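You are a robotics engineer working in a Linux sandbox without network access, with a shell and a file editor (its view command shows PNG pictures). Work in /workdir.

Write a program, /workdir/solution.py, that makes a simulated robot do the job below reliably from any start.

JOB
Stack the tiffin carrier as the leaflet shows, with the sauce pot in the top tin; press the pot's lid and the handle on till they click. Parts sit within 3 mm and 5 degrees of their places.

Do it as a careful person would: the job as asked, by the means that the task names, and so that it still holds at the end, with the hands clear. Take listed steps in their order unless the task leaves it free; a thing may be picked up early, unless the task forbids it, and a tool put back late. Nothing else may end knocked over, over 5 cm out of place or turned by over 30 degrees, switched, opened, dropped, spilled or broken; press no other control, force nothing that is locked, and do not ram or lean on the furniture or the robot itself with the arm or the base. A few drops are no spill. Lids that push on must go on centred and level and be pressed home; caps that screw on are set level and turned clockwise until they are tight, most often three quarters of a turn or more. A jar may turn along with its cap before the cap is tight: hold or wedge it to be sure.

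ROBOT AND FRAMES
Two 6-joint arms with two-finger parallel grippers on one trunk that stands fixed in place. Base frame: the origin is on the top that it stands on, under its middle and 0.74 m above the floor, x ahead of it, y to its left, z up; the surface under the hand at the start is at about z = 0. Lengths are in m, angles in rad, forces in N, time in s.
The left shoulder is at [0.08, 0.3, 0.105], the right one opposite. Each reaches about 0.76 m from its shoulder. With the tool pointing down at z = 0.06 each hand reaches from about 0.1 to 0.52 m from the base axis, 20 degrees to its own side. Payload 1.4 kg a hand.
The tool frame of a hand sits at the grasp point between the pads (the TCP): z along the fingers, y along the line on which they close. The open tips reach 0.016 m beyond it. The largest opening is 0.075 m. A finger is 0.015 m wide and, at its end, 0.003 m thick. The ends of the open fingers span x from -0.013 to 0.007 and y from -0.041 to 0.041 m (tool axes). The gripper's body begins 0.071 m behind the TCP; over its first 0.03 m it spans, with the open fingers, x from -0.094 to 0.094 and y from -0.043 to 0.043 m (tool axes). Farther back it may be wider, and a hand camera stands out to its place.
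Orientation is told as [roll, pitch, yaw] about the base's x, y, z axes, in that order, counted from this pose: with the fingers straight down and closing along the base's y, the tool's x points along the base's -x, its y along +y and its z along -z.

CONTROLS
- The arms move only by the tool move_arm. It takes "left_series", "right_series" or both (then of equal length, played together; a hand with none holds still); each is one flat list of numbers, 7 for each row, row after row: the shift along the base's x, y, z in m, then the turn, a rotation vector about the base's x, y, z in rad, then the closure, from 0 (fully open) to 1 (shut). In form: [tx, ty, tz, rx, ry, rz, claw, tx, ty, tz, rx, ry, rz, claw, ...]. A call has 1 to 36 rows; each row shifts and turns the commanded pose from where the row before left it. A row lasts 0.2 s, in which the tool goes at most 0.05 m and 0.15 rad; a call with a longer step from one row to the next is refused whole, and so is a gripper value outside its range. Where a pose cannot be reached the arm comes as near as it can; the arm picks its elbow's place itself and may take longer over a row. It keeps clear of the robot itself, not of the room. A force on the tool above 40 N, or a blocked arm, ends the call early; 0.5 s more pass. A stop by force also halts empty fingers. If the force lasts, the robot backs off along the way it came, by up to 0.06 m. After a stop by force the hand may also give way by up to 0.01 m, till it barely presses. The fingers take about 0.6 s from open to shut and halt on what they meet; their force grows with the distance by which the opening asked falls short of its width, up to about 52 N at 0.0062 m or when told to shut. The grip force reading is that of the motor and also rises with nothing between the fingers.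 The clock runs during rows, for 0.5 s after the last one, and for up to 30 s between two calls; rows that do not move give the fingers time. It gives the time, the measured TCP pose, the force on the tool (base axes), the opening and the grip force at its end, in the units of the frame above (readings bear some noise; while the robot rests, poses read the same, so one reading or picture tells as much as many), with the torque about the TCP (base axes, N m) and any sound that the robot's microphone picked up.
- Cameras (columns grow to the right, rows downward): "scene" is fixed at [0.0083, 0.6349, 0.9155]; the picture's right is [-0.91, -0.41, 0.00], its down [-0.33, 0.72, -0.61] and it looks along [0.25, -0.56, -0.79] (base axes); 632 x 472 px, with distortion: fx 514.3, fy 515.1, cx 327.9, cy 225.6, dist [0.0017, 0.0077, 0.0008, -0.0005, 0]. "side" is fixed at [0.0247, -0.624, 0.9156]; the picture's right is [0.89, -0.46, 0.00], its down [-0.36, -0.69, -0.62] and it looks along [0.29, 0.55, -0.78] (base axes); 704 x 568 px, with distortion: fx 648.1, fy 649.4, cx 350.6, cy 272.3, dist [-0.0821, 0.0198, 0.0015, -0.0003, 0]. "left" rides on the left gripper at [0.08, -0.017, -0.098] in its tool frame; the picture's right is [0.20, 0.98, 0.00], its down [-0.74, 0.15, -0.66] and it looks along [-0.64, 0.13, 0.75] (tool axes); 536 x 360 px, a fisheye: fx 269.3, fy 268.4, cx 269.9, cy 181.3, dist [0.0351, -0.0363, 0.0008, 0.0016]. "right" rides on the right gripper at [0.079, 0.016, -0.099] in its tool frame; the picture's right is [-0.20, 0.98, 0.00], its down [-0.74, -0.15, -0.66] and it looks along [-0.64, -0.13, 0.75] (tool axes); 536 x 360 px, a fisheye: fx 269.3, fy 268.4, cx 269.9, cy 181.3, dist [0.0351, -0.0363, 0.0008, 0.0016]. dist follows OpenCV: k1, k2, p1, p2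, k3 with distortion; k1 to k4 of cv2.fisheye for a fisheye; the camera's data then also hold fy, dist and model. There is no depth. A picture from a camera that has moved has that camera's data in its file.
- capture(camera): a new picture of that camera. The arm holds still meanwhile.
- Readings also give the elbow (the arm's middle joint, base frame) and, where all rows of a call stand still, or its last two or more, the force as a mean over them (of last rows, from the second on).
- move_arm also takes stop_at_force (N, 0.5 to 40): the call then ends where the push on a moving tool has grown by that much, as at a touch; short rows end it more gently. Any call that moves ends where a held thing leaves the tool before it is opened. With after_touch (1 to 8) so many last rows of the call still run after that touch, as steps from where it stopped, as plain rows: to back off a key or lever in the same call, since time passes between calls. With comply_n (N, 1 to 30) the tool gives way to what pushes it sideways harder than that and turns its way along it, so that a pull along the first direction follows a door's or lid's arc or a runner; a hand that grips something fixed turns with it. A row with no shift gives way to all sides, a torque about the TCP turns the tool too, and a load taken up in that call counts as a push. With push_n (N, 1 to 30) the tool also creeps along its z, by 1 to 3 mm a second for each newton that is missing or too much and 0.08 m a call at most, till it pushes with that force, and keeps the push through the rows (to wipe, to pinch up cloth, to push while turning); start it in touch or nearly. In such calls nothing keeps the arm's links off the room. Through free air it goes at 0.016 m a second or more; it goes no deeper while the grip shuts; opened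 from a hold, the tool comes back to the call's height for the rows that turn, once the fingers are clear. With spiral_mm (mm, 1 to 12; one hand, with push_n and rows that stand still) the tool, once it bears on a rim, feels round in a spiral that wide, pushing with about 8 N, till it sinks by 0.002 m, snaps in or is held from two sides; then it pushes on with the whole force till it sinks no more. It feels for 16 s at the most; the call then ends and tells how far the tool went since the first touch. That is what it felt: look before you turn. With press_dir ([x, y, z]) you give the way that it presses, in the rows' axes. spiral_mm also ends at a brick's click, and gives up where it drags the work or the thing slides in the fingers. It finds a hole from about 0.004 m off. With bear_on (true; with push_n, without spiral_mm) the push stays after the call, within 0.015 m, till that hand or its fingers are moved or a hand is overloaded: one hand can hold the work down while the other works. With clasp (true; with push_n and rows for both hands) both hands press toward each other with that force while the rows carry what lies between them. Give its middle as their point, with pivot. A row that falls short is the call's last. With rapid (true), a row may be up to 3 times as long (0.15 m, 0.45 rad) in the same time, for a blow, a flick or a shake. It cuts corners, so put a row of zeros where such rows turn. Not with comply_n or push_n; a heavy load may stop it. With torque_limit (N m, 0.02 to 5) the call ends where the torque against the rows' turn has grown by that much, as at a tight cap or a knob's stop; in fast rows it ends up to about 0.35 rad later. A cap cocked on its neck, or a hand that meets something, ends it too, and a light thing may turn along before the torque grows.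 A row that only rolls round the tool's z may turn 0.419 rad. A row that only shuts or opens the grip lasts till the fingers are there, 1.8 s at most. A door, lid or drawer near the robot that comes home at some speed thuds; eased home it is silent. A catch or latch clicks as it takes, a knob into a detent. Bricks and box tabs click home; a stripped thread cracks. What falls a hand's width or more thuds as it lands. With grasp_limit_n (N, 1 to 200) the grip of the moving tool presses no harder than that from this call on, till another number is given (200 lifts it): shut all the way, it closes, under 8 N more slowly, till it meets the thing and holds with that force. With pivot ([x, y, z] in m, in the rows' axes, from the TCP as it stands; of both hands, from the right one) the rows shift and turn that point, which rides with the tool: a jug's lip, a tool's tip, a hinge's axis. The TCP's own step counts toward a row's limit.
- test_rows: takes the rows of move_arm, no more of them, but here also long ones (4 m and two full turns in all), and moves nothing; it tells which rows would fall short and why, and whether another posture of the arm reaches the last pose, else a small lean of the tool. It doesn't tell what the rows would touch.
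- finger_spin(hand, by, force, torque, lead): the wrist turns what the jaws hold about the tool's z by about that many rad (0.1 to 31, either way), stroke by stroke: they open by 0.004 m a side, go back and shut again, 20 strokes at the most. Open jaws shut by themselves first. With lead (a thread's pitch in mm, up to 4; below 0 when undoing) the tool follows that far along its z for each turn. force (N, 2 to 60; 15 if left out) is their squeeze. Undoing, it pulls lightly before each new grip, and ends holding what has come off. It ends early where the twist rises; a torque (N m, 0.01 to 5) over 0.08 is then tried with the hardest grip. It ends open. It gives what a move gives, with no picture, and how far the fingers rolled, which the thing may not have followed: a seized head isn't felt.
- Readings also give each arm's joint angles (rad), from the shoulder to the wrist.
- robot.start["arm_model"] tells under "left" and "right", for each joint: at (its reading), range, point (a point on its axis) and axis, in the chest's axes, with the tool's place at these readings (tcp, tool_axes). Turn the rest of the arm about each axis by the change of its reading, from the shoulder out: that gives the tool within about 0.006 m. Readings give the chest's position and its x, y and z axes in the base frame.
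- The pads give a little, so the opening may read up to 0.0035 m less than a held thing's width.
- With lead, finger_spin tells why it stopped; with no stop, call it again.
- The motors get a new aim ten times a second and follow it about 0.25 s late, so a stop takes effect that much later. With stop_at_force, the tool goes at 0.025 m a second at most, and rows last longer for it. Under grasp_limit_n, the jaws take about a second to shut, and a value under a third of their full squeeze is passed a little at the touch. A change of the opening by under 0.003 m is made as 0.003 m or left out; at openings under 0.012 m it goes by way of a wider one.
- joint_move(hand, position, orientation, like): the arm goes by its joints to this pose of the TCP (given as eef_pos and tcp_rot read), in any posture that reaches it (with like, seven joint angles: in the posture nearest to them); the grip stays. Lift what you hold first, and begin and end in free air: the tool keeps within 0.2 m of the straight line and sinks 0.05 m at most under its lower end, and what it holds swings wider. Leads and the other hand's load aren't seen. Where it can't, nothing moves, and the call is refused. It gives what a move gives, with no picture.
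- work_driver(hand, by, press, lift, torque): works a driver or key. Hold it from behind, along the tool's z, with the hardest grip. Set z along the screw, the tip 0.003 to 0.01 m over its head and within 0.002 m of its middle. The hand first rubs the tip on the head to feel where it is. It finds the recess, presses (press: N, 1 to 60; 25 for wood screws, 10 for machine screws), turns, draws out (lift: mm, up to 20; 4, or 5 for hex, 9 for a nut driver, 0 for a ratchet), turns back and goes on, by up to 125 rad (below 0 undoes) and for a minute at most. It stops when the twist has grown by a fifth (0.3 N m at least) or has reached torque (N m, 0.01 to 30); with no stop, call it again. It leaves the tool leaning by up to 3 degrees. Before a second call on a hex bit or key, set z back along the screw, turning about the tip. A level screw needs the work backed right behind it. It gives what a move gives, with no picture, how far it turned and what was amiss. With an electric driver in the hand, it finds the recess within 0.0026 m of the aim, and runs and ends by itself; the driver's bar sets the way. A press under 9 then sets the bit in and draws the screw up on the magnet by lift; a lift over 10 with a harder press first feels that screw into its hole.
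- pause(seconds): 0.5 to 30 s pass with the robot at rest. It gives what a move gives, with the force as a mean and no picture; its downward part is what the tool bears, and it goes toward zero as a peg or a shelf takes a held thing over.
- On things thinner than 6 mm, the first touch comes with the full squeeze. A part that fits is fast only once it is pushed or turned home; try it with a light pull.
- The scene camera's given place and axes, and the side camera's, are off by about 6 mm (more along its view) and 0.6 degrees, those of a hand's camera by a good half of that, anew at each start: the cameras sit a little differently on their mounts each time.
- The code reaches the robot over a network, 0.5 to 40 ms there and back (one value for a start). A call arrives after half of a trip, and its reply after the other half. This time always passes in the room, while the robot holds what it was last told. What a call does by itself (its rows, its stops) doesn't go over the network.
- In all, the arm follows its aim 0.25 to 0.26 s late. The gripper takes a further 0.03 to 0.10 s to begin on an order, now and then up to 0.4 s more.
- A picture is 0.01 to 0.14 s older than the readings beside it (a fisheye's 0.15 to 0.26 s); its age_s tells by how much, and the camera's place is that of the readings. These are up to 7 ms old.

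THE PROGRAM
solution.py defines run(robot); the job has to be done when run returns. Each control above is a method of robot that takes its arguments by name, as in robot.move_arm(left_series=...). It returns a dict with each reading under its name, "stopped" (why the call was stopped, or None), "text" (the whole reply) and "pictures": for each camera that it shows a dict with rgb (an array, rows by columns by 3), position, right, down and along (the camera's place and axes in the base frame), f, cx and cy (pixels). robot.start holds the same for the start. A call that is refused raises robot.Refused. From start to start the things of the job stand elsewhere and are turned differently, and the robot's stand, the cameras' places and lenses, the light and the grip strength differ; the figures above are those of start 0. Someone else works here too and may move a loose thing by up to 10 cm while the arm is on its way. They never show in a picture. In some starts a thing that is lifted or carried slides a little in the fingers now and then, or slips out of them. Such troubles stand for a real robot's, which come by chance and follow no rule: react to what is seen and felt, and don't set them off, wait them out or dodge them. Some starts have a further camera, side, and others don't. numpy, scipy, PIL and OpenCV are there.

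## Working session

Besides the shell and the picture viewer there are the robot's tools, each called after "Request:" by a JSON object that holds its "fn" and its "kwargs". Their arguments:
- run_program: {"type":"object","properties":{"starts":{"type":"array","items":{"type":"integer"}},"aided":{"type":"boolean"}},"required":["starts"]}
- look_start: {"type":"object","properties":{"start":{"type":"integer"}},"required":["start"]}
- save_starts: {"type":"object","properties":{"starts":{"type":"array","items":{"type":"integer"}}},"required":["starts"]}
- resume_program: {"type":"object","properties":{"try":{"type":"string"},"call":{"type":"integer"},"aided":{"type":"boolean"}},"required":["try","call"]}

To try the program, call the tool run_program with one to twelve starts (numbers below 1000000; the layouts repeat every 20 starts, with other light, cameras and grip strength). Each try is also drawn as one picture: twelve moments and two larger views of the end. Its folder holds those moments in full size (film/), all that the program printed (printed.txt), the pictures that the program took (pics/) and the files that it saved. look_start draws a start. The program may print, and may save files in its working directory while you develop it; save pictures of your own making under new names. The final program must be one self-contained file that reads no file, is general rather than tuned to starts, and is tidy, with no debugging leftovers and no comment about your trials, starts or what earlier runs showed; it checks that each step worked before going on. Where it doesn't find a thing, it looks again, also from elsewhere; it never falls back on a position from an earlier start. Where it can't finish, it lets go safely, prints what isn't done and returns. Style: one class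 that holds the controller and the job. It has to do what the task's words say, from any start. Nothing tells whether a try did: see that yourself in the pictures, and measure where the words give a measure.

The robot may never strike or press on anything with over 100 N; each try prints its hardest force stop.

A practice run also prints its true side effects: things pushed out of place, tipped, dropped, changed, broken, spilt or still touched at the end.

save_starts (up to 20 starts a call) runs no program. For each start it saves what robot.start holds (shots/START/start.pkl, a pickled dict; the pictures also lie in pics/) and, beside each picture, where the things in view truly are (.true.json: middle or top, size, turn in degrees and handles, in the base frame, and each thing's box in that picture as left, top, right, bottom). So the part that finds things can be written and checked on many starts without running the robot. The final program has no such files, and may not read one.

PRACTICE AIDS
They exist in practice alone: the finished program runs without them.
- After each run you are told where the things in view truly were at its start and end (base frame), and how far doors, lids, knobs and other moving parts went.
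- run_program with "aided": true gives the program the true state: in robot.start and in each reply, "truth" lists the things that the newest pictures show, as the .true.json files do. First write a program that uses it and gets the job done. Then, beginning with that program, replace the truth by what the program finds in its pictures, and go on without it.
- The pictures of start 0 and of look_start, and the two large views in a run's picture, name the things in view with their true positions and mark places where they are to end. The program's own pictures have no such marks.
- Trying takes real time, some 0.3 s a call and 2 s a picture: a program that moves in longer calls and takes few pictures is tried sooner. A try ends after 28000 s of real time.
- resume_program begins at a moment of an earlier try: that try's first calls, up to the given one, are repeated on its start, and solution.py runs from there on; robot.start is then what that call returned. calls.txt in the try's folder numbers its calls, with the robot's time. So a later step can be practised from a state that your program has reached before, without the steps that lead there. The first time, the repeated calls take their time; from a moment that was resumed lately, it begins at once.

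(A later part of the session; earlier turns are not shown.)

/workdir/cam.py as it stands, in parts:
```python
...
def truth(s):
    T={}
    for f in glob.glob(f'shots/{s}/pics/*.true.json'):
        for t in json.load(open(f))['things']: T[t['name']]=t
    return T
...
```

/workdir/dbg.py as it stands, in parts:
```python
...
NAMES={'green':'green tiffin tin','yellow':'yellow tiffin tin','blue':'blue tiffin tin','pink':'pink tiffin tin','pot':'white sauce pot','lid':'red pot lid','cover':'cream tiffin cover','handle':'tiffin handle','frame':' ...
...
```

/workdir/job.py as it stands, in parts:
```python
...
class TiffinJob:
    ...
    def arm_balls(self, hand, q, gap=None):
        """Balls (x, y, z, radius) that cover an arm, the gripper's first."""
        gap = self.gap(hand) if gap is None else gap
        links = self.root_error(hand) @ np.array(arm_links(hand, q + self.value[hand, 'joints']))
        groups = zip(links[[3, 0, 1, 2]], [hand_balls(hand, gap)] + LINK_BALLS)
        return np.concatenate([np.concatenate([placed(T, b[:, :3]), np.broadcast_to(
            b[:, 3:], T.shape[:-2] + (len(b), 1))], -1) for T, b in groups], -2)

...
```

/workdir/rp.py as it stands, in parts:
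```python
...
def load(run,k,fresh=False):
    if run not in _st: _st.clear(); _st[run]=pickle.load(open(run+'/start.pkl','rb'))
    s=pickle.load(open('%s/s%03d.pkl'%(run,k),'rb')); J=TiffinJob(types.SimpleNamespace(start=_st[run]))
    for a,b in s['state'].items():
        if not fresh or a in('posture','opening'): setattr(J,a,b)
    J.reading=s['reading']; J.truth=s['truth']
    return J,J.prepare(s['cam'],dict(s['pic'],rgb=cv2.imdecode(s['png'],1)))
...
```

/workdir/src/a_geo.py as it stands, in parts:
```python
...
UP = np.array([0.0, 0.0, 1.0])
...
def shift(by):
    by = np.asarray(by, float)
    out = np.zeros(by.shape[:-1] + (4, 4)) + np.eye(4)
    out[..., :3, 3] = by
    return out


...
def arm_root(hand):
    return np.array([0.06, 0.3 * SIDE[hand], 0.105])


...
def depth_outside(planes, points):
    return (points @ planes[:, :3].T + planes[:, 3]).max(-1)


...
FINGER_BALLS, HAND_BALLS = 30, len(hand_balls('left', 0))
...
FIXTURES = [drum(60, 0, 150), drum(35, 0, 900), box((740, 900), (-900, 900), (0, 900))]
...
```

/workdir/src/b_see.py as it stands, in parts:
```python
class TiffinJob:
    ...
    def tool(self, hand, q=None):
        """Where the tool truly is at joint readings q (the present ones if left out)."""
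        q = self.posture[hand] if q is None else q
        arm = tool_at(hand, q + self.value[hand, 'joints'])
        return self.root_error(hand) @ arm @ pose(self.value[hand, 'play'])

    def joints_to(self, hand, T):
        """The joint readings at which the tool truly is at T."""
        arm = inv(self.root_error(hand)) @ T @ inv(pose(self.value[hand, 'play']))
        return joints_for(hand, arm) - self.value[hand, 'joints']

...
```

```bash
cd /workdir && export OMP_NUM_THREADS=1 && grep -m1 "was blocked" runs/016_start306/log.txt | cut -c1-900; cat > t.py <<'E'
from rp import *
np.set_printoptions(precision=3,suppress=True,linewidth=200)
J,v=load('runs/016_start306',64); print(J.truth[NAMES['blue']]['centre'], J.posture, J.reading['left_eef_pos'],J.reading['left_tcp_rot'])
hand='left'; T=shift(-UP*0.02)@J.tool(hand); q=J.joints_to(hand,T); print(q)
b=J.arm_balls(hand,q,0.018)
for i,p in enumerate(FIXTURES):
    d=depth_outside(p,b[:,:3])-b[:,3]; print(i,d.argmin(),d.min(),b[d.argmin()])
base=np.array([*arm_root(hand)[:2],0.04]); d=np.linalg.norm(b[:HAND_BALLS,:3]-base,axis=1)-b[:HAND_BALLS,3]-.06; print('base',d.argmin(),d.min(),b[d.argmin()])
print(b[HAND_BALLS-10:]); print(J.value['left','root'])
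E
python t.py; ls runs/016_start306/film
```

```text
[306|638]    ! move_arm {'stopped': "stopped in row 2 (left hand): the arm was blocked (hand on the robot's body); the commanded pose is now the measured one", 'stops so far': 1, 'stopped in row 2 (left hand)': "the arm was blocked (hand on the robot's body); the commanded pose is now the measured one"}
[0.168, 0.064, 0.023] {'left': array([-1.544, -0.627,  2.595,  0.303, -0.215, -0.163]), 'right': array([-0.01 , -0.74 ,  2.001,  1.247, -0.014, -0.01 ])} [0.0955, 0.0325, 0.0929] [0.018, -0.89, -1.29]
[-1.546 -0.602  2.666  0.207 -0.216 -0.164]
0 30 0.011251396398421602 [0.082 0.04  0.16  0.02 ]
1 30 0.035771028408502395 [0.082 0.04  0.16  0.02 ]
2 32 0.5771630685419069 [0.143 0.059 0.16  0.02 ]
base 51 0.037547998915686664 [0.053 0.181 0.069 0.025]
[[0.098 0.095 0.16  0.033]
 [0.092 0.115 0.181 0.033]
 [0.086 0.135 0.202 0.033]
 [0.081 0.152 0.22  0.033]
 [0.108 0.064 0.182 0.02 ]
 [0.087 0.133 0.137 0.014]
 [0.079 0.145 0.123 0.014]
 [0.072 0.158 0.109 0.014]
 [0.064 0.17  0.095 0.014]
 [0.053 0.181 0.069 0.025]
 [0.085 0.275 0.099 0.05 ]
 [0.083 0.312 0.153 0.05 ]
 [0.081 0.349 0.208 0.05 ]
 [0.079 0.386 0.263 0.05 ]
 [0.077 0.423 0.317 0.05 ]
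 [0.078 0.382 0.353 0.048]
 [0.08  0.326 0.332 0.04 ]
 [0.082 0.277 0.303 0.038]
 [0.084 0.227 0.275 0.038]
 [0.085 0.18  0.25  0.045]
 [0.089 0.077 0.246 0.046]
 [0.087 0.135 0.253 0.04 ]]
[ 0.025 -0.005 -0.006  0.002 -0.016  0.   ]
00_0s.png
01_44s.png
02_113s.png
03_163s.png
04_224s.png
05_345s.png
06_488s.png
07_753s.png
08_884s.png
09_1041s.png
10_1282s.png
11_1468s.png
```

View /workdir/runs/016_start306/film.png

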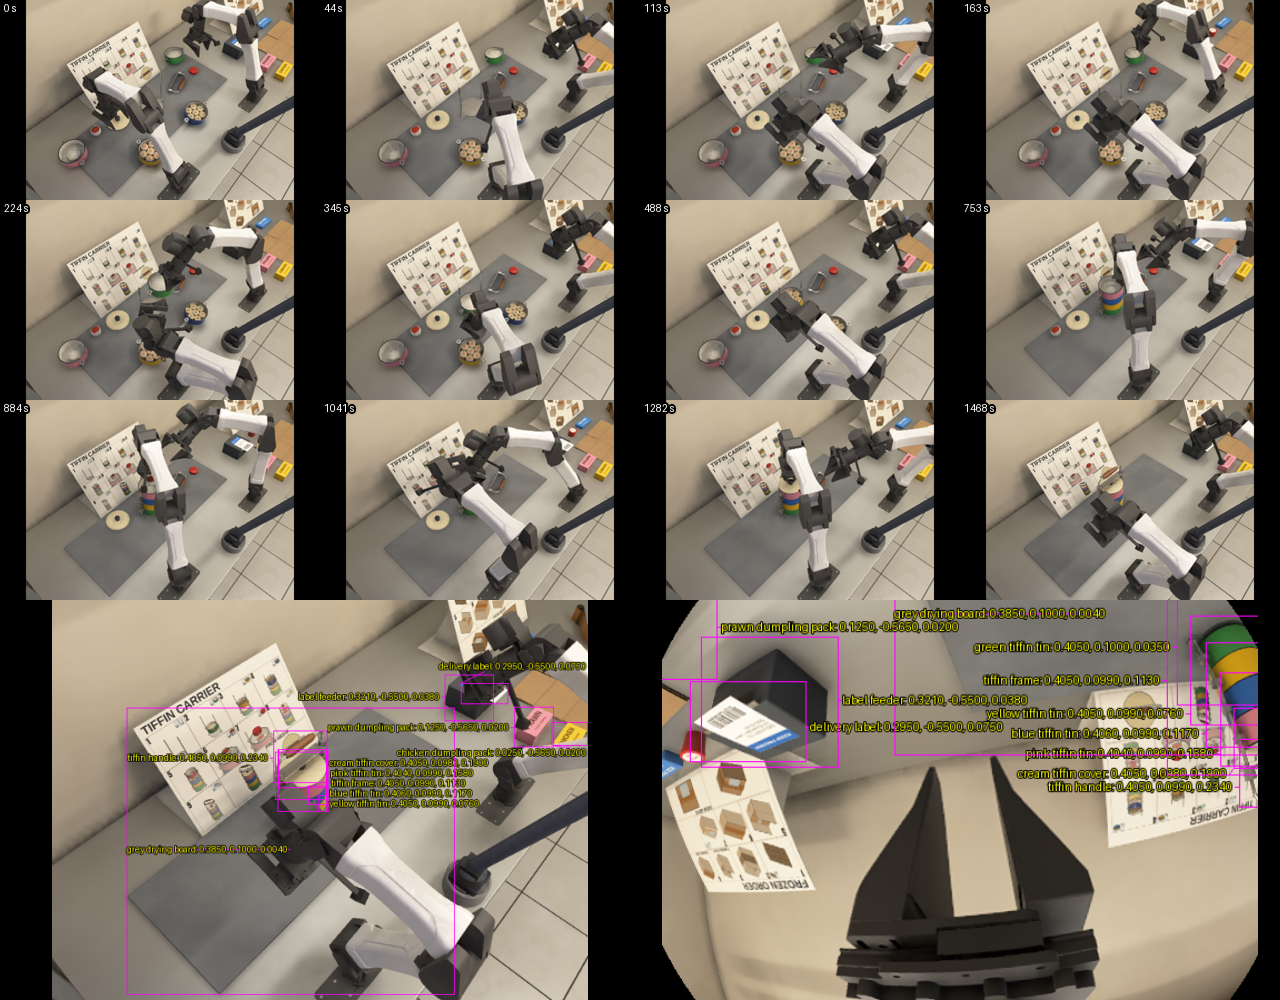

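```bash
cd /workdir && wc -l src/*.py && cat build.sh ed.py && cat src/a_geo.py
```

```text
  443 src/a_geo.py
  418 src/b_see.py
  155 src/c_find.py
  225 src/d_plan.py
  118 src/e_move.py
  128 src/f_look.py
  284 src/g_job.py
 1771 total
#!/bin/bash
# build.sh [debug modules]: joins the sources
cd /workdir; cat src/[a-z]_*.py > job.py; cat job.py "$@" > solution.py
def sub(f,a,b):
    f='src/'+f+'.py'; s=open(f).read(); assert s.count(a)==1,(f,a,s.count(a)); open(f,'w').write(s.replace(a,b))
def between(f,a,b,new):
    f='src/'+f+'.py'; s=open(f).read(); i=s.index(a); j=s.index(b,i) if b else len(s); open(f,'w').write(s[:i]+new+s[j:])
"""Stacks the tiffin carrier: four tins, sauce pot, pot lid, cover and handle.

Outlines of the parts are fitted to the camera pictures. One Kalman filter holds the poses of
the parts together with the errors of the arms and cameras, so every look also calibrates.
Poses are 4 x 4 matrices; a part's own frame lies in the middle of its underside.
"""
import contextlib
import functools
import itertools

import cv2
import numpy as np
from scipy.spatial import ConvexHull
from scipy.spatial.transform import Rotation

MM = 0.001
DEG = np.pi / 180
UP = np.array([0.0, 0.0, 1.0])


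# ---------------------------------------------------------------- poses (all take batches)

def pose(step):
    """The pose for a shift and a rotation vector."""
    step = np.asarray(step, float)
    out = shift(step[..., :3])
    turns = Rotation.from_rotvec(step[..., 3:].reshape(-1, 3)).as_matrix()
    out[..., :3, :3] = turns.reshape(step.shape[:-1] + (3, 3))
    return out


def step_of(T):
    """The shift and the rotation vector of a pose."""
    turn = Rotation.from_matrix(T[..., :3, :3].reshape(-1, 3, 3)).as_rotvec()
    return np.concatenate([T[..., :3, 3], turn.reshape(T.shape[:-2] + (3,))], -1)


def shift(by):
    by = np.asarray(by, float)
    out = np.zeros(by.shape[:-1] + (4, 4)) + np.eye(4)
    out[..., :3, 3] = by
    return out


def spin(axis, angle):
    i, j = {'x': (1, 2), 'y': (2, 0), 'z': (0, 1)}[axis]
    out = np.zeros(np.shape(angle) + (4, 4)) + np.eye(4)
    out[..., i, i] = out[..., j, j] = np.cos(angle)
    out[..., j, i] = np.sin(angle)
    out[..., i, j] = -out[..., j, i]
    return out


def inv(T):
    return np.linalg.inv(T)


def turned(T, vectors):
    return vectors @ np.swapaxes(T[..., :3, :3], -1, -2)


def placed(T, points):
    return turned(T, points) + T[..., None, :3, 3]


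def unit(v):
    return v / (np.linalg.norm(v, axis=-1, keepdims=True) + 1e-12)


def gap_between(A, B):
    """The shift and the turn, in base axes, that take pose A to pose B."""
    return np.concatenate([B[..., :3, 3] - A[..., :3, 3], step_of(B @ inv(A))[..., 3:]], -1)


def moved(T, step):
    """Pose T shifted and turned about its own origin, in base axes."""
    step = np.asarray(step, float)
    out = pose(step) @ T
    out[..., :3, 3] = T[..., :3, 3] + step[..., :3]
    return out


def tilt_of(T):
    return np.arccos(np.clip(T[..., 2, 2], -1, 1))


def yaw_of(T):
    return np.arctan2(T[..., 1, 0], T[..., 0, 0])


def spread(across, upward, tilt, yaw):
    """A covariance from standard deviations in mm and degrees."""
    return np.diag(np.square([across * MM, across * MM, upward * MM,
                              tilt * DEG, tilt * DEG, yaw * DEG]))


# ---------------------------------------------------------------- arms and cameras

SIDE = {'left': 1, 'right': -1}
OTHER = {'left': 'right', 'right': 'left'}
UPPER_ARM, FOREARM, FOREARM_BEND, WRIST = 0.264, 0.2522, 0.2402, 0.074
TCP_FROM_WRIST = np.array([0.044, 0.0, 0.1663])
JOINT_LOW = np.array([-2.58, -1.536, 0.44, -1.536, -1.536, -2.059])
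JOINT_HIGH = np.array([2.58, 2.059, 3.054, 1.536, 1.536, 2.059])
STIFFNESS = np.array([62, 70, 62, 8.5, 8.5, 8.5])
FINGERS_DOWN = spin('y', np.pi)
OPEN = 0.075


def arm_root(hand):
    return np.array([0.06, 0.3 * SIDE[hand], 0.105])


def arm_links(hand, q):
    """Poses of upper arm, forearm, wrist and tool for joint angles q."""
    upper = shift(arm_root(hand)) @ spin('z', q[..., 0]) @ shift([0.02, 0, 0]) @ spin('y', q[..., 1])
    fore = upper @ shift(UP * UPPER_ARM) @ spin('y', q[..., 2] - FOREARM_BEND)
    wrist = fore @ shift(UP * FOREARM) @ spin('y', q[..., 3] + FOREARM_BEND) @ shift(UP * WRIST)
    return upper, fore, wrist, wrist @ spin('x', q[..., 4]) @ spin('z', q[..., 5]) @ shift(TCP_FROM_WRIST)


def tool_at(hand, q):
    return arm_links(hand, q)[3]


def joints_for(hand, T):
    """Joint angles for a tool pose; out of reach they lie beyond the elbow's range."""
    w = T[..., :3, 3] - T[..., :3, :3] @ TCP_FROM_WRIST - arm_root(hand)
    swing = np.arctan2(w[..., 1], w[..., 0])
    M = spin('z', -swing) @ T
    pitch = (np.arctan2(M[..., 0, 2], M[..., 2, 2]) + 0.5) % (2 * np.pi) - 0.5
    r = np.hypot(w[..., 0], w[..., 1]) - 0.02 - WRIST * np.sin(pitch)
    z = w[..., 2] - WRIST * np.cos(pitch)
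    c = (r * r + z * z - UPPER_ARM ** 2 - FOREARM ** 2) / (2 * UPPER_ARM * FOREARM)
    bend = np.arccos(np.clip(c, -1, 1))
    shoulder = np.arctan2(r, z) - np.arctan2(FOREARM * np.sin(bend), UPPER_ARM + FOREARM * np.cos(bend))
    elbow = bend + FOREARM_BEND
    return np.stack([swing, shoulder, elbow, pitch - shoulder - elbow,
                     -np.arcsin(np.clip(M[..., 1, 2], -1, 1)),
                     np.arctan2(M[..., 1, 0], M[..., 1, 1])], -1)


def joint_room(q):
    """How far the nearest joint is from its stop; the wrist's yaw keeps off its singular ends."""
    room = np.minimum(q - JOINT_LOW, JOINT_HIGH - q)
    return (room - [0, 0, 0, 0, 0.2, 0]).min(-1)


def lead_for(hand, q, wrench):
    """By how much the soft joints' aims must lead for the tool to bear this force and torque."""
    q = q[..., None, :]
    return -(gap_between(tool_at(hand, q), tool_at(hand, q + 1e-5 * np.eye(6))) / 1e-5) @ wrench / STIFFNESS


def travel_of(change):
    """Roughly how far a change of the joint angles moves the arm."""
    return np.linalg.norm(change * [0.45, 0.45, 0.35, 0.25, 0.18, 0.12], axis=-1)


def pixels(lens, points):
    """Where points, given in a camera's axes, fall in its picture."""
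    x, y, z = np.moveaxis(points, -1, 0)
    k = lens['dist']
    if lens['model'] == 'fisheye':
        r = np.hypot(x, y) + 1e-12
        angle = np.minimum(np.arctan2(r, z), 1.3)
        a2 = angle * angle
        scale = angle * (1 + a2 * (k[0] + a2 * (k[1] + a2 * (k[2] + a2 * k[3])))) / r
        u, v = x * scale, y * scale
    else:
        z = np.maximum(z, np.hypot(x, y) / 1.3 + 1e-9)
        x, y = x / z, y / z
        r2 = x * x + y * y
        scale = 1 + r2 * (k[0] + r2 * (k[1] + r2 * k[4]))
        u = x * scale + 2 * k[2] * x * y + k[3] * (r2 + 2 * x * x)
        v = y * scale + k[2] * (r2 + 2 * y * y) + 2 * k[3] * x * y
    return np.stack([lens['f'] * u + lens['cx'], lens['fy'] * v + lens['cy']], -1)


def in_picture(lens, uv, border=4):
    rows, columns = lens['rgb'].shape[:2]
    inside = ((uv >= border) & (uv < np.array([columns, rows]) - 1 - border)).all(-1)
    if lens['model'] == 'fisheye':
        inside &= np.hypot(uv[..., 0] - lens['cx'], uv[..., 1] - lens['cy']) < lens['f'] - border
    return inside


def camera_pose(lens):
    T = shift(lens['position'])
    T[:3, :3] = Rotation.from_matrix(np.array([lens['right'], lens['down'], lens['along']]).T).as_matrix()
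    return T


# ---------------------------------------------------------------- shapes (sizes in mm)

def circle(count):
    a = np.linspace(0, 2 * np.pi, count, endpoint=False)
    return np.stack([np.cos(a), np.sin(a), 0 * a], 1)


def solid(corners):
    """A convex body as the planes that bound it."""
    planes = ConvexHull(np.array(corners, float) * MM).equations
    return planes[np.unique(planes.round(5), axis=0, return_index=True)[1]]


def box(xs, ys, zs):
    return solid(list(itertools.product(xs, ys, zs)))


def drum(radius, low, high, x=0):
    return solid([p * radius + [x, 0, z] for p in circle(16 if radius > 12 else 8) for z in (low, high)])


def depth_outside(planes, points):
    return (points @ planes[:, :3].T + planes[:, 3]).max(-1)


def hides(planes, eye, points, grow):
    """Whether a convex body, grown by so much, lies between the eye and each point."""
    start = planes[:, :3] @ eye + planes[:, 3] - grow
    slope = (points - eye) @ planes[:, :3].T + 1e-12
    crossing = -start / slope
    enter = np.where(slope < 0, crossing, 0).max(-1).clip(0)
    return enter < np.where(slope > 0, crossing, 1).min(-1).clip(None, 1)


def edge(points, tangents, outward, cue, tube=0.0, faces=None, show='always'):
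    """Samples of an edge. With tube, the two flanks of a round bar along it are meant; with
    faces, it shows only as a 'contour', or only as a 'crease', between those two normals."""
    return dict(points=points * MM, tangents=tangents, outward=outward, cue=cue,
                tube=np.reshape(tube, (-1, 1)) * MM, faces=faces, show=show,
                pitch=np.linalg.norm(points[1] - points[0]) * MM)


def hoop(radius, z, cue='any', x=0, show='always', face=1, tube=0.0):
    out = circle(int(np.clip(1.6 * radius + 8, 12, 80)))
    return edge(out * radius + [x, 0, z], np.cross(UP, out), out, cue, tube, (out, UP * face), show)


def bar(start, end, radius, cue='any', end_radius=None):
    start, end = np.array(start, float), np.array(end, float)
    count = int(np.clip(np.linalg.norm(end - start) / 3.5, 3, 44))
    t = (np.arange(count)[:, None] + 0.5) / count
    along = np.tile(unit(end - start), (count, 1))
    tube = radius + t * ((end_radius or radius) - radius)
    return edge(start + t * (end - start), along, np.cross(along, unit(np.ones(3))), cue, tube)


def can(radius, low, high, cue, x=0, crease='any'):
    """The outline of an upright cylinder."""
    return [hoop(radius, low, cue, x, 'contour', -1), hoop(radius, high, cue, x, 'contour'),
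            bar([x, 0, low], [x, 0, high], radius, cue)] + (
                [hoop(radius, high, crease, x, 'crease')] if crease else [])


def outline(edges, eye):
    """Points, tangents, outward directions, cues and spacings of edges, as seen from the eye."""
    found = []
    for e in edges:
        points, sight = e['points'], unit(eye - e['points'])
        flanks = [(points, e['outward'], e['cue'])]
        keep = np.ones(len(points), bool)
        if e['tube'].any():
            side = unit(np.cross(e['tangents'], sight))
            flanks = [(points + sign * side * e['tube'], sign * side, e['cue']) for sign in (1, -1)]
            keep = np.abs((e['tangents'] * sight).sum(1)) < 0.97
        elif e['show'] != 'always':
            first, second = [(normal * sight).sum(1) > 0 for normal in e['faces']]
            keep = first != second if e['show'] == 'contour' else first & second
            flanks = [(points, e['faces'][0] + e['faces'][1], e['cue'])]
        for at, outward, cue in flanks:
            count = keep.sum()
            found.append((at[keep], e['tangents'][keep], outward[keep],
                          np.full(count, cue, object), np.full(count, e['pitch'])))
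    return [np.concatenate(column) for column in zip(*found)]


def reach_of(seen, cov):
    """By how many pixels edge samples may be off, when their part's pose is as unsure as cov."""
    return np.sqrt(((seen['slope'] @ cov) * seen['slope']).sum(1).mean())


def studs(*rings):
    """Points round circles (radius, z, x), which stand for a carried part's skin."""
    return np.vstack([circle(max(6, int(r / 1.7))) * r + [x, 0, z] for r, z, x in rings]) * MM


def top_patch(radius, z):
    return (circle(6) * radius + [0, 0, z]) * MM


def wall_patch(radius, *heights):
    return np.vstack([circle(24)[[-3, -2, -1, 0, 1, 2, 3]] * radius + [0, 0, z] for z in heights]) * MM


ROD_X, ROD_TOP, BOARD = 68, 209 * MM, 8 * MM
ENDS = (-ROD_X, ROD_X)
TINS = ('green', 'yellow', 'blue', 'pink')
# Hue in degrees, its tolerance, and the least and most chroma of each paint.
PAINTS = {'green': (159, 22, 0.22, 2), 'yellow': (81, 11, 0.5, 2), 'blue': (243, 20, 0.3, 2),
          'pink': (16, 15, 0.16, 0.5), 'red': (39, 11, 0.45, 2), 'wood': (59, 10, 0.22, 0.7),
          'cream': (76, 16, 0.1, 0.3), 'white': (0, 180, 0, 0.22)}


def guides(height):
    """The mouths of the two holes that take the rods."""
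    return np.array([[x, 0, height] for x in ENDS]) * MM


def tin_shape(colour):
    eyelets = [e for x in ENDS for e in can(9.5, 28, 36, 'any', x) + [hoop(3.8, 36, 'any', x)]]
    body = [hoop(53.6, 43.3, 'dark on ' + colour, tube=1.8), bar([0, 0, 6], [0, 0, 41], 55, colour),
            hoop(54.8, 3.8, colour, 0, 'contour', -1)]
    return dict(edges=body + eyelets, body=body, marks=eyelets, turn=np.pi, guides=guides(28),
                solids=[drum(55, 2, 44)] + [drum(9.5, 28, 36, x) for x in ENDS],
                skin=studs((53, 0, 0), (55, 22, 0), (55, 45, 0), *[(9.5, 30, x) for x in ENDS]),
                patches={colour: wall_patch(55, 12, 22)})


def handle_shape():
    edges = [bar([-30, 0, 48], [30, 0, 48], 8.9, 'wood')]
    edges += [bar([-55, y, 3], [55, y, 3], 0) for y in (-13, 13)]
    for s in (-1, 1):
        wire = [[44 * s, 0, 48], [55 * s, 0, 48], [63 * s, 0, 43], [68 * s, 0, 33], [68 * s, 0, 17]]
        edges += [bar(a, b, 2.7) for a, b in zip(wire, wire[1:])] + can(9.5, 0, 16, 'any', ROD_X * s)
        edges += [bar([30 * s, 0, 48], [43 * s, 0, 48], 8.9, 'wood', 5.8)]
    wood = solid([[x, 9 * c, 48 + 9 * s] for x in (-40, 40) for c, s, _ in circle(8)])
    return dict(edges=edges, turn=np.pi, guides=guides(0),
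                solids=[wood, box((-57, 57), (-13, 13), (0, 3))] + [drum(9.5, 0, 16, x) for x in ENDS],
                bulk=[box((-77, 77), (-11, 11), (0, 55))],
                skin=studs(*[(11, z, x) for x in range(-68, 69, 17) for z in (0, 50)]),
                patches={'wood': np.array([[x, 0, 48] for x in (-25, -12, 0, 12, 25)]) * MM})


def frame_shape():
    disc = [hoop(56, 3.4)]
    rods = [bar([x, 0, 8], [x, 0, 203], 2.9) for x in ENDS]
    tips = [bar([x, 0, 203], [x, 0, 209], 2.9, 'any', 1.2) for x in ENDS]
    tabs = [bar([58 * s, y, 3.4], [77 * s, y, 3.4], 0) for s in (-1, 1) for y in (-10, 10)]
    return dict(edges=disc + rods + tips + tabs, body=disc, marks=rods + tips, turn=np.pi,
                solids=[drum(3, 0, 209, x) for x in ENDS] + [drum(56, 0, 3)])


def leaflet_shape():
    corners = [[0, -210, 0], [0, 210, 0], [150, 210, 260], [150, -210, 260]]
    edges = [bar(corners[i], corners[i - 1], 0) for i in range(4)]
    return dict(edges=edges, turn=2 * np.pi, solids=[solid(corners + [[193, y, 0] for y in (-210, 210)])])


SHAPES = {colour: tin_shape(colour) for colour in TINS}
SHAPES.update(
    handle=handle_shape(), frame=frame_shape(), leaflet=leaflet_shape(),
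    pot=dict(edges=[hoop(18, 26.8, 'red', 0, 'contour', -1), hoop(17.5, 22, 'red'), hoop(20.1, 25.6), hoop(20, 15.3),
                    hoop(22.1, 14.4), hoop(20.8, 0.7, 'any', 0, 'contour', -1),
                    bar([0, 0, 4], [0, 0, 14], 21.8, 'any', 22.2), bar([0, 0, 17], [0, 0, 25], 20.5)],
             solids=[drum(22.2, 1, 15), drum(20.3, 15, 26.8)], hollow=(18, 26.8, 22),
             skin=studs((22, 0, 0), (22, 27, 0)), patches={'red': top_patch(6, 22), 'white': wall_patch(22.2, 7, 13)}),
    lid=dict(edges=can(24.4, 0, 14.2, 'red', crease=None), solids=[drum(24.4, 0, 15)],
             skin=studs((24.5, 0, 0), (24.5, 16, 0)), patches={'red': top_patch(17, 15)}),
    cover=dict(edges=[hoop(55, 6.6, 'cream', 0, 'contour'), hoop(55, 5, 'cream', 0, 'contour', -1),
                      bar([0, 0, 11], [0, 0, 25], 11.5, 'dark'), hoop(11.5, 26, 'dark', 0, 'contour')],
               solids=[drum(55, 3, 7), drum(11.5, 7, 28)],
               skin=studs((55, 0, 0), (11, 28, 0)), patches={'cream': top_patch(36, 7), 'dark': top_patch(6, 28)}))
# The share of its outline that has to lie on edges for a part to count as found.
PROOF = dict(dict.fromkeys(TINS, 0.68), cover=0.88, lid=0.83, pot=0.7, handle=0.62, frame=0.72, leaflet=0.9)
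SHAPES['pink']['hollow'] = (51, 44, 5)


@functools.lru_cache
def hand_solids(gap):
    """Fingers, rail and motor of a gripper with this opening, in its tool frame."""
    blade = [(7, 0, 16), (-9, 0, 16), (7, 3, 16), (-9, 3, 16), (12, 0, -68), (12, 32, -68), (12, 32, -54),
             (-55, 0, -45), (-55, 0, -68), (-55, 32, -68)]
    heel = [(-50, 0, -42), (-50, 0, -76), (-50, 32, -76), (-94, 0, -57), (-94, 0, -76), (-94, 32, -76)]
    fingers = [solid([(x, s * (y + gap / MM / 2), z) for x, y, z in piece])
               for s in (-1, 1) for piece in (blade, heel)]
    return fingers + [box((-94, 12), (-49, 49), (-98, -65)), drum(31, -215, -95, -44)]


def hand_balls(hand, gap):
    """Balls (x, y, z, radius) that cover a gripper and its camera, in its tool frame."""
    finger = [(2, 1, 12, 4), (-6, 1, 12, 4), (2, 2, 2, 6), (-9, 2, 2, 6), (3, 3, -10, 7), (-14, 3, -10, 7),
              (3, 6, -24, 9), (-22, 6, -24, 9), (0, 10, -40, 12), (-20, 10, -40, 12), (-40, 8, -40, 11),
              (0, 18, -60, 16), (-28, 18, -60, 16), (-56, 16, -62, 16), (-82, 14, -68, 15)]
    balls = [(x, s * (y + gap / MM / 2), z, r) for s in (-1, 1) for x, y, z, r in finger]
    balls += [(x, y, -82, 20) for x in (-78, -53, -28, -4) for y in (-32, 0, 32)]
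    balls += [(-44, 0, z, 33) for z in (-115, -145, -175, -200)] + [(-82, 0, -108, 20)]
    balls += [(x, -0.18 * x * SIDE[hand], -127, 14) for x in (0, 20, 40, 60)]
    return np.array(balls + [(88, -18 * SIDE[hand], -118, 25)]) * MM


# Balls that cover upper arm, forearm and wrist, each in its link's frame.
LINK_BALLS = [np.array([(0, 0, z, 50) for z in (0, 66, 132, 198, 264)]) * MM,
              np.array([(-45, 0, 30, 48), (-40, 0, 90, 40), (-25, 0, 145, 38), (-12, 0, 200, 38),
                        (0, 0, 252, 45)]) * MM,
              np.array([(-72, 0, 0, 46), (-35, 0, -45, 40)]) * MM]

FINGER_BALLS, HAND_BALLS = 30, len(hand_balls('left', 0))
BLADE_BALLS = [i for i in range(FINGER_BALLS) if i % 15 < 8]
# The camera pole, the wall, and the ends of the top, where other things may stand.
FIXTURES = [drum(60, 0, 150), drum(35, 0, 900), box((740, 900), (-900, 900), (0, 900))]
TALL_THINGS = box((300, 800), (-360, 460), (0, 280))


# ---------------------------------------------------------------- grasps and places

def grasp_family(spots, pad, leans, heel_down=25):
    """Tool poses that put the pads' point at depth pad on each spot and close along its y.
    The fingers' wide heels may lean downward only by so many degrees."""
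    return np.array([spot @ spin('z', flip) @ spin('y', lean * DEG) @ FINGERS_DOWN @ shift([MM, 0, -pad * MM])
                     for spot in spots for flip in (0, np.pi)
                     for lean in [-lean for lean in leans] + [lean for lean in leans if lean <= heel_down]])


def upright_grasps(height, pad):
    return grasp_family([shift(UP * height * MM)], pad, range(10, 51, 5))


def like_turns(name):
    """The turns about its own z that leave a part as it is."""
    return spin('z', np.arange(0, 2 * np.pi - 1e-6, SHAPES[name].get('turn', 10 * DEG)))


RIM_SPOTS = [spin('z', a * DEG) @ shift([53.6 * MM, 0, 39.5 * MM]) @ spin('z', np.pi / 2) for a in range(30, 151, 5)]
WOOD_SPOTS = [shift(UP * 48 * MM) @ spin('x', roll * DEG) for roll in range(-110, 111, 10)]
# For each part, in the leaflet's order: what it sits on and how high, how far above that it is
# brought in and lined up, its width between the fingers, the squeeze (N) and its grasps.
STEPS = {colour: dict(on='frame', height=4 + 41 * i, hover=184 - 41 * i, entry=184 - 41 * i, width=4, squeeze=200,
                      grasps=grasp_family(RIM_SPOTS, 11, range(24, 46, 3), 0)) for i, colour in enumerate(TINS)}
STEPS.update(
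    pot=dict(on='pink', height=6.7, hover=50, entry=16, width=42, squeeze=20, grasps=upright_grasps(21, 11)),
    lid=dict(on='pot', height=16.4, hover=33, entry=15, width=48, squeeze=200, grasps=upright_grasps(11, 12), click=2),
    cover=dict(on='pink', height=41.2, hover=14, entry=10, width=23, squeeze=40, grasps=upright_grasps(20, 11)),
    handle=dict(on='frame', height=197.4, hover=20, entry=17, width=18, squeeze=200, click=2,
                grasps=grasp_family(WOOD_SPOTS, 12, range(5, 56, 10), 45)))
TAKING_ROOM, LEAVING_ROOM = 14, 9
HARDEST_PRESS = 33
PARK = np.array([0.0, -0.75, 2.0, 1.25, 0.0, 0.0])


class Trouble(Exception):
    """A step did not work out."""
```

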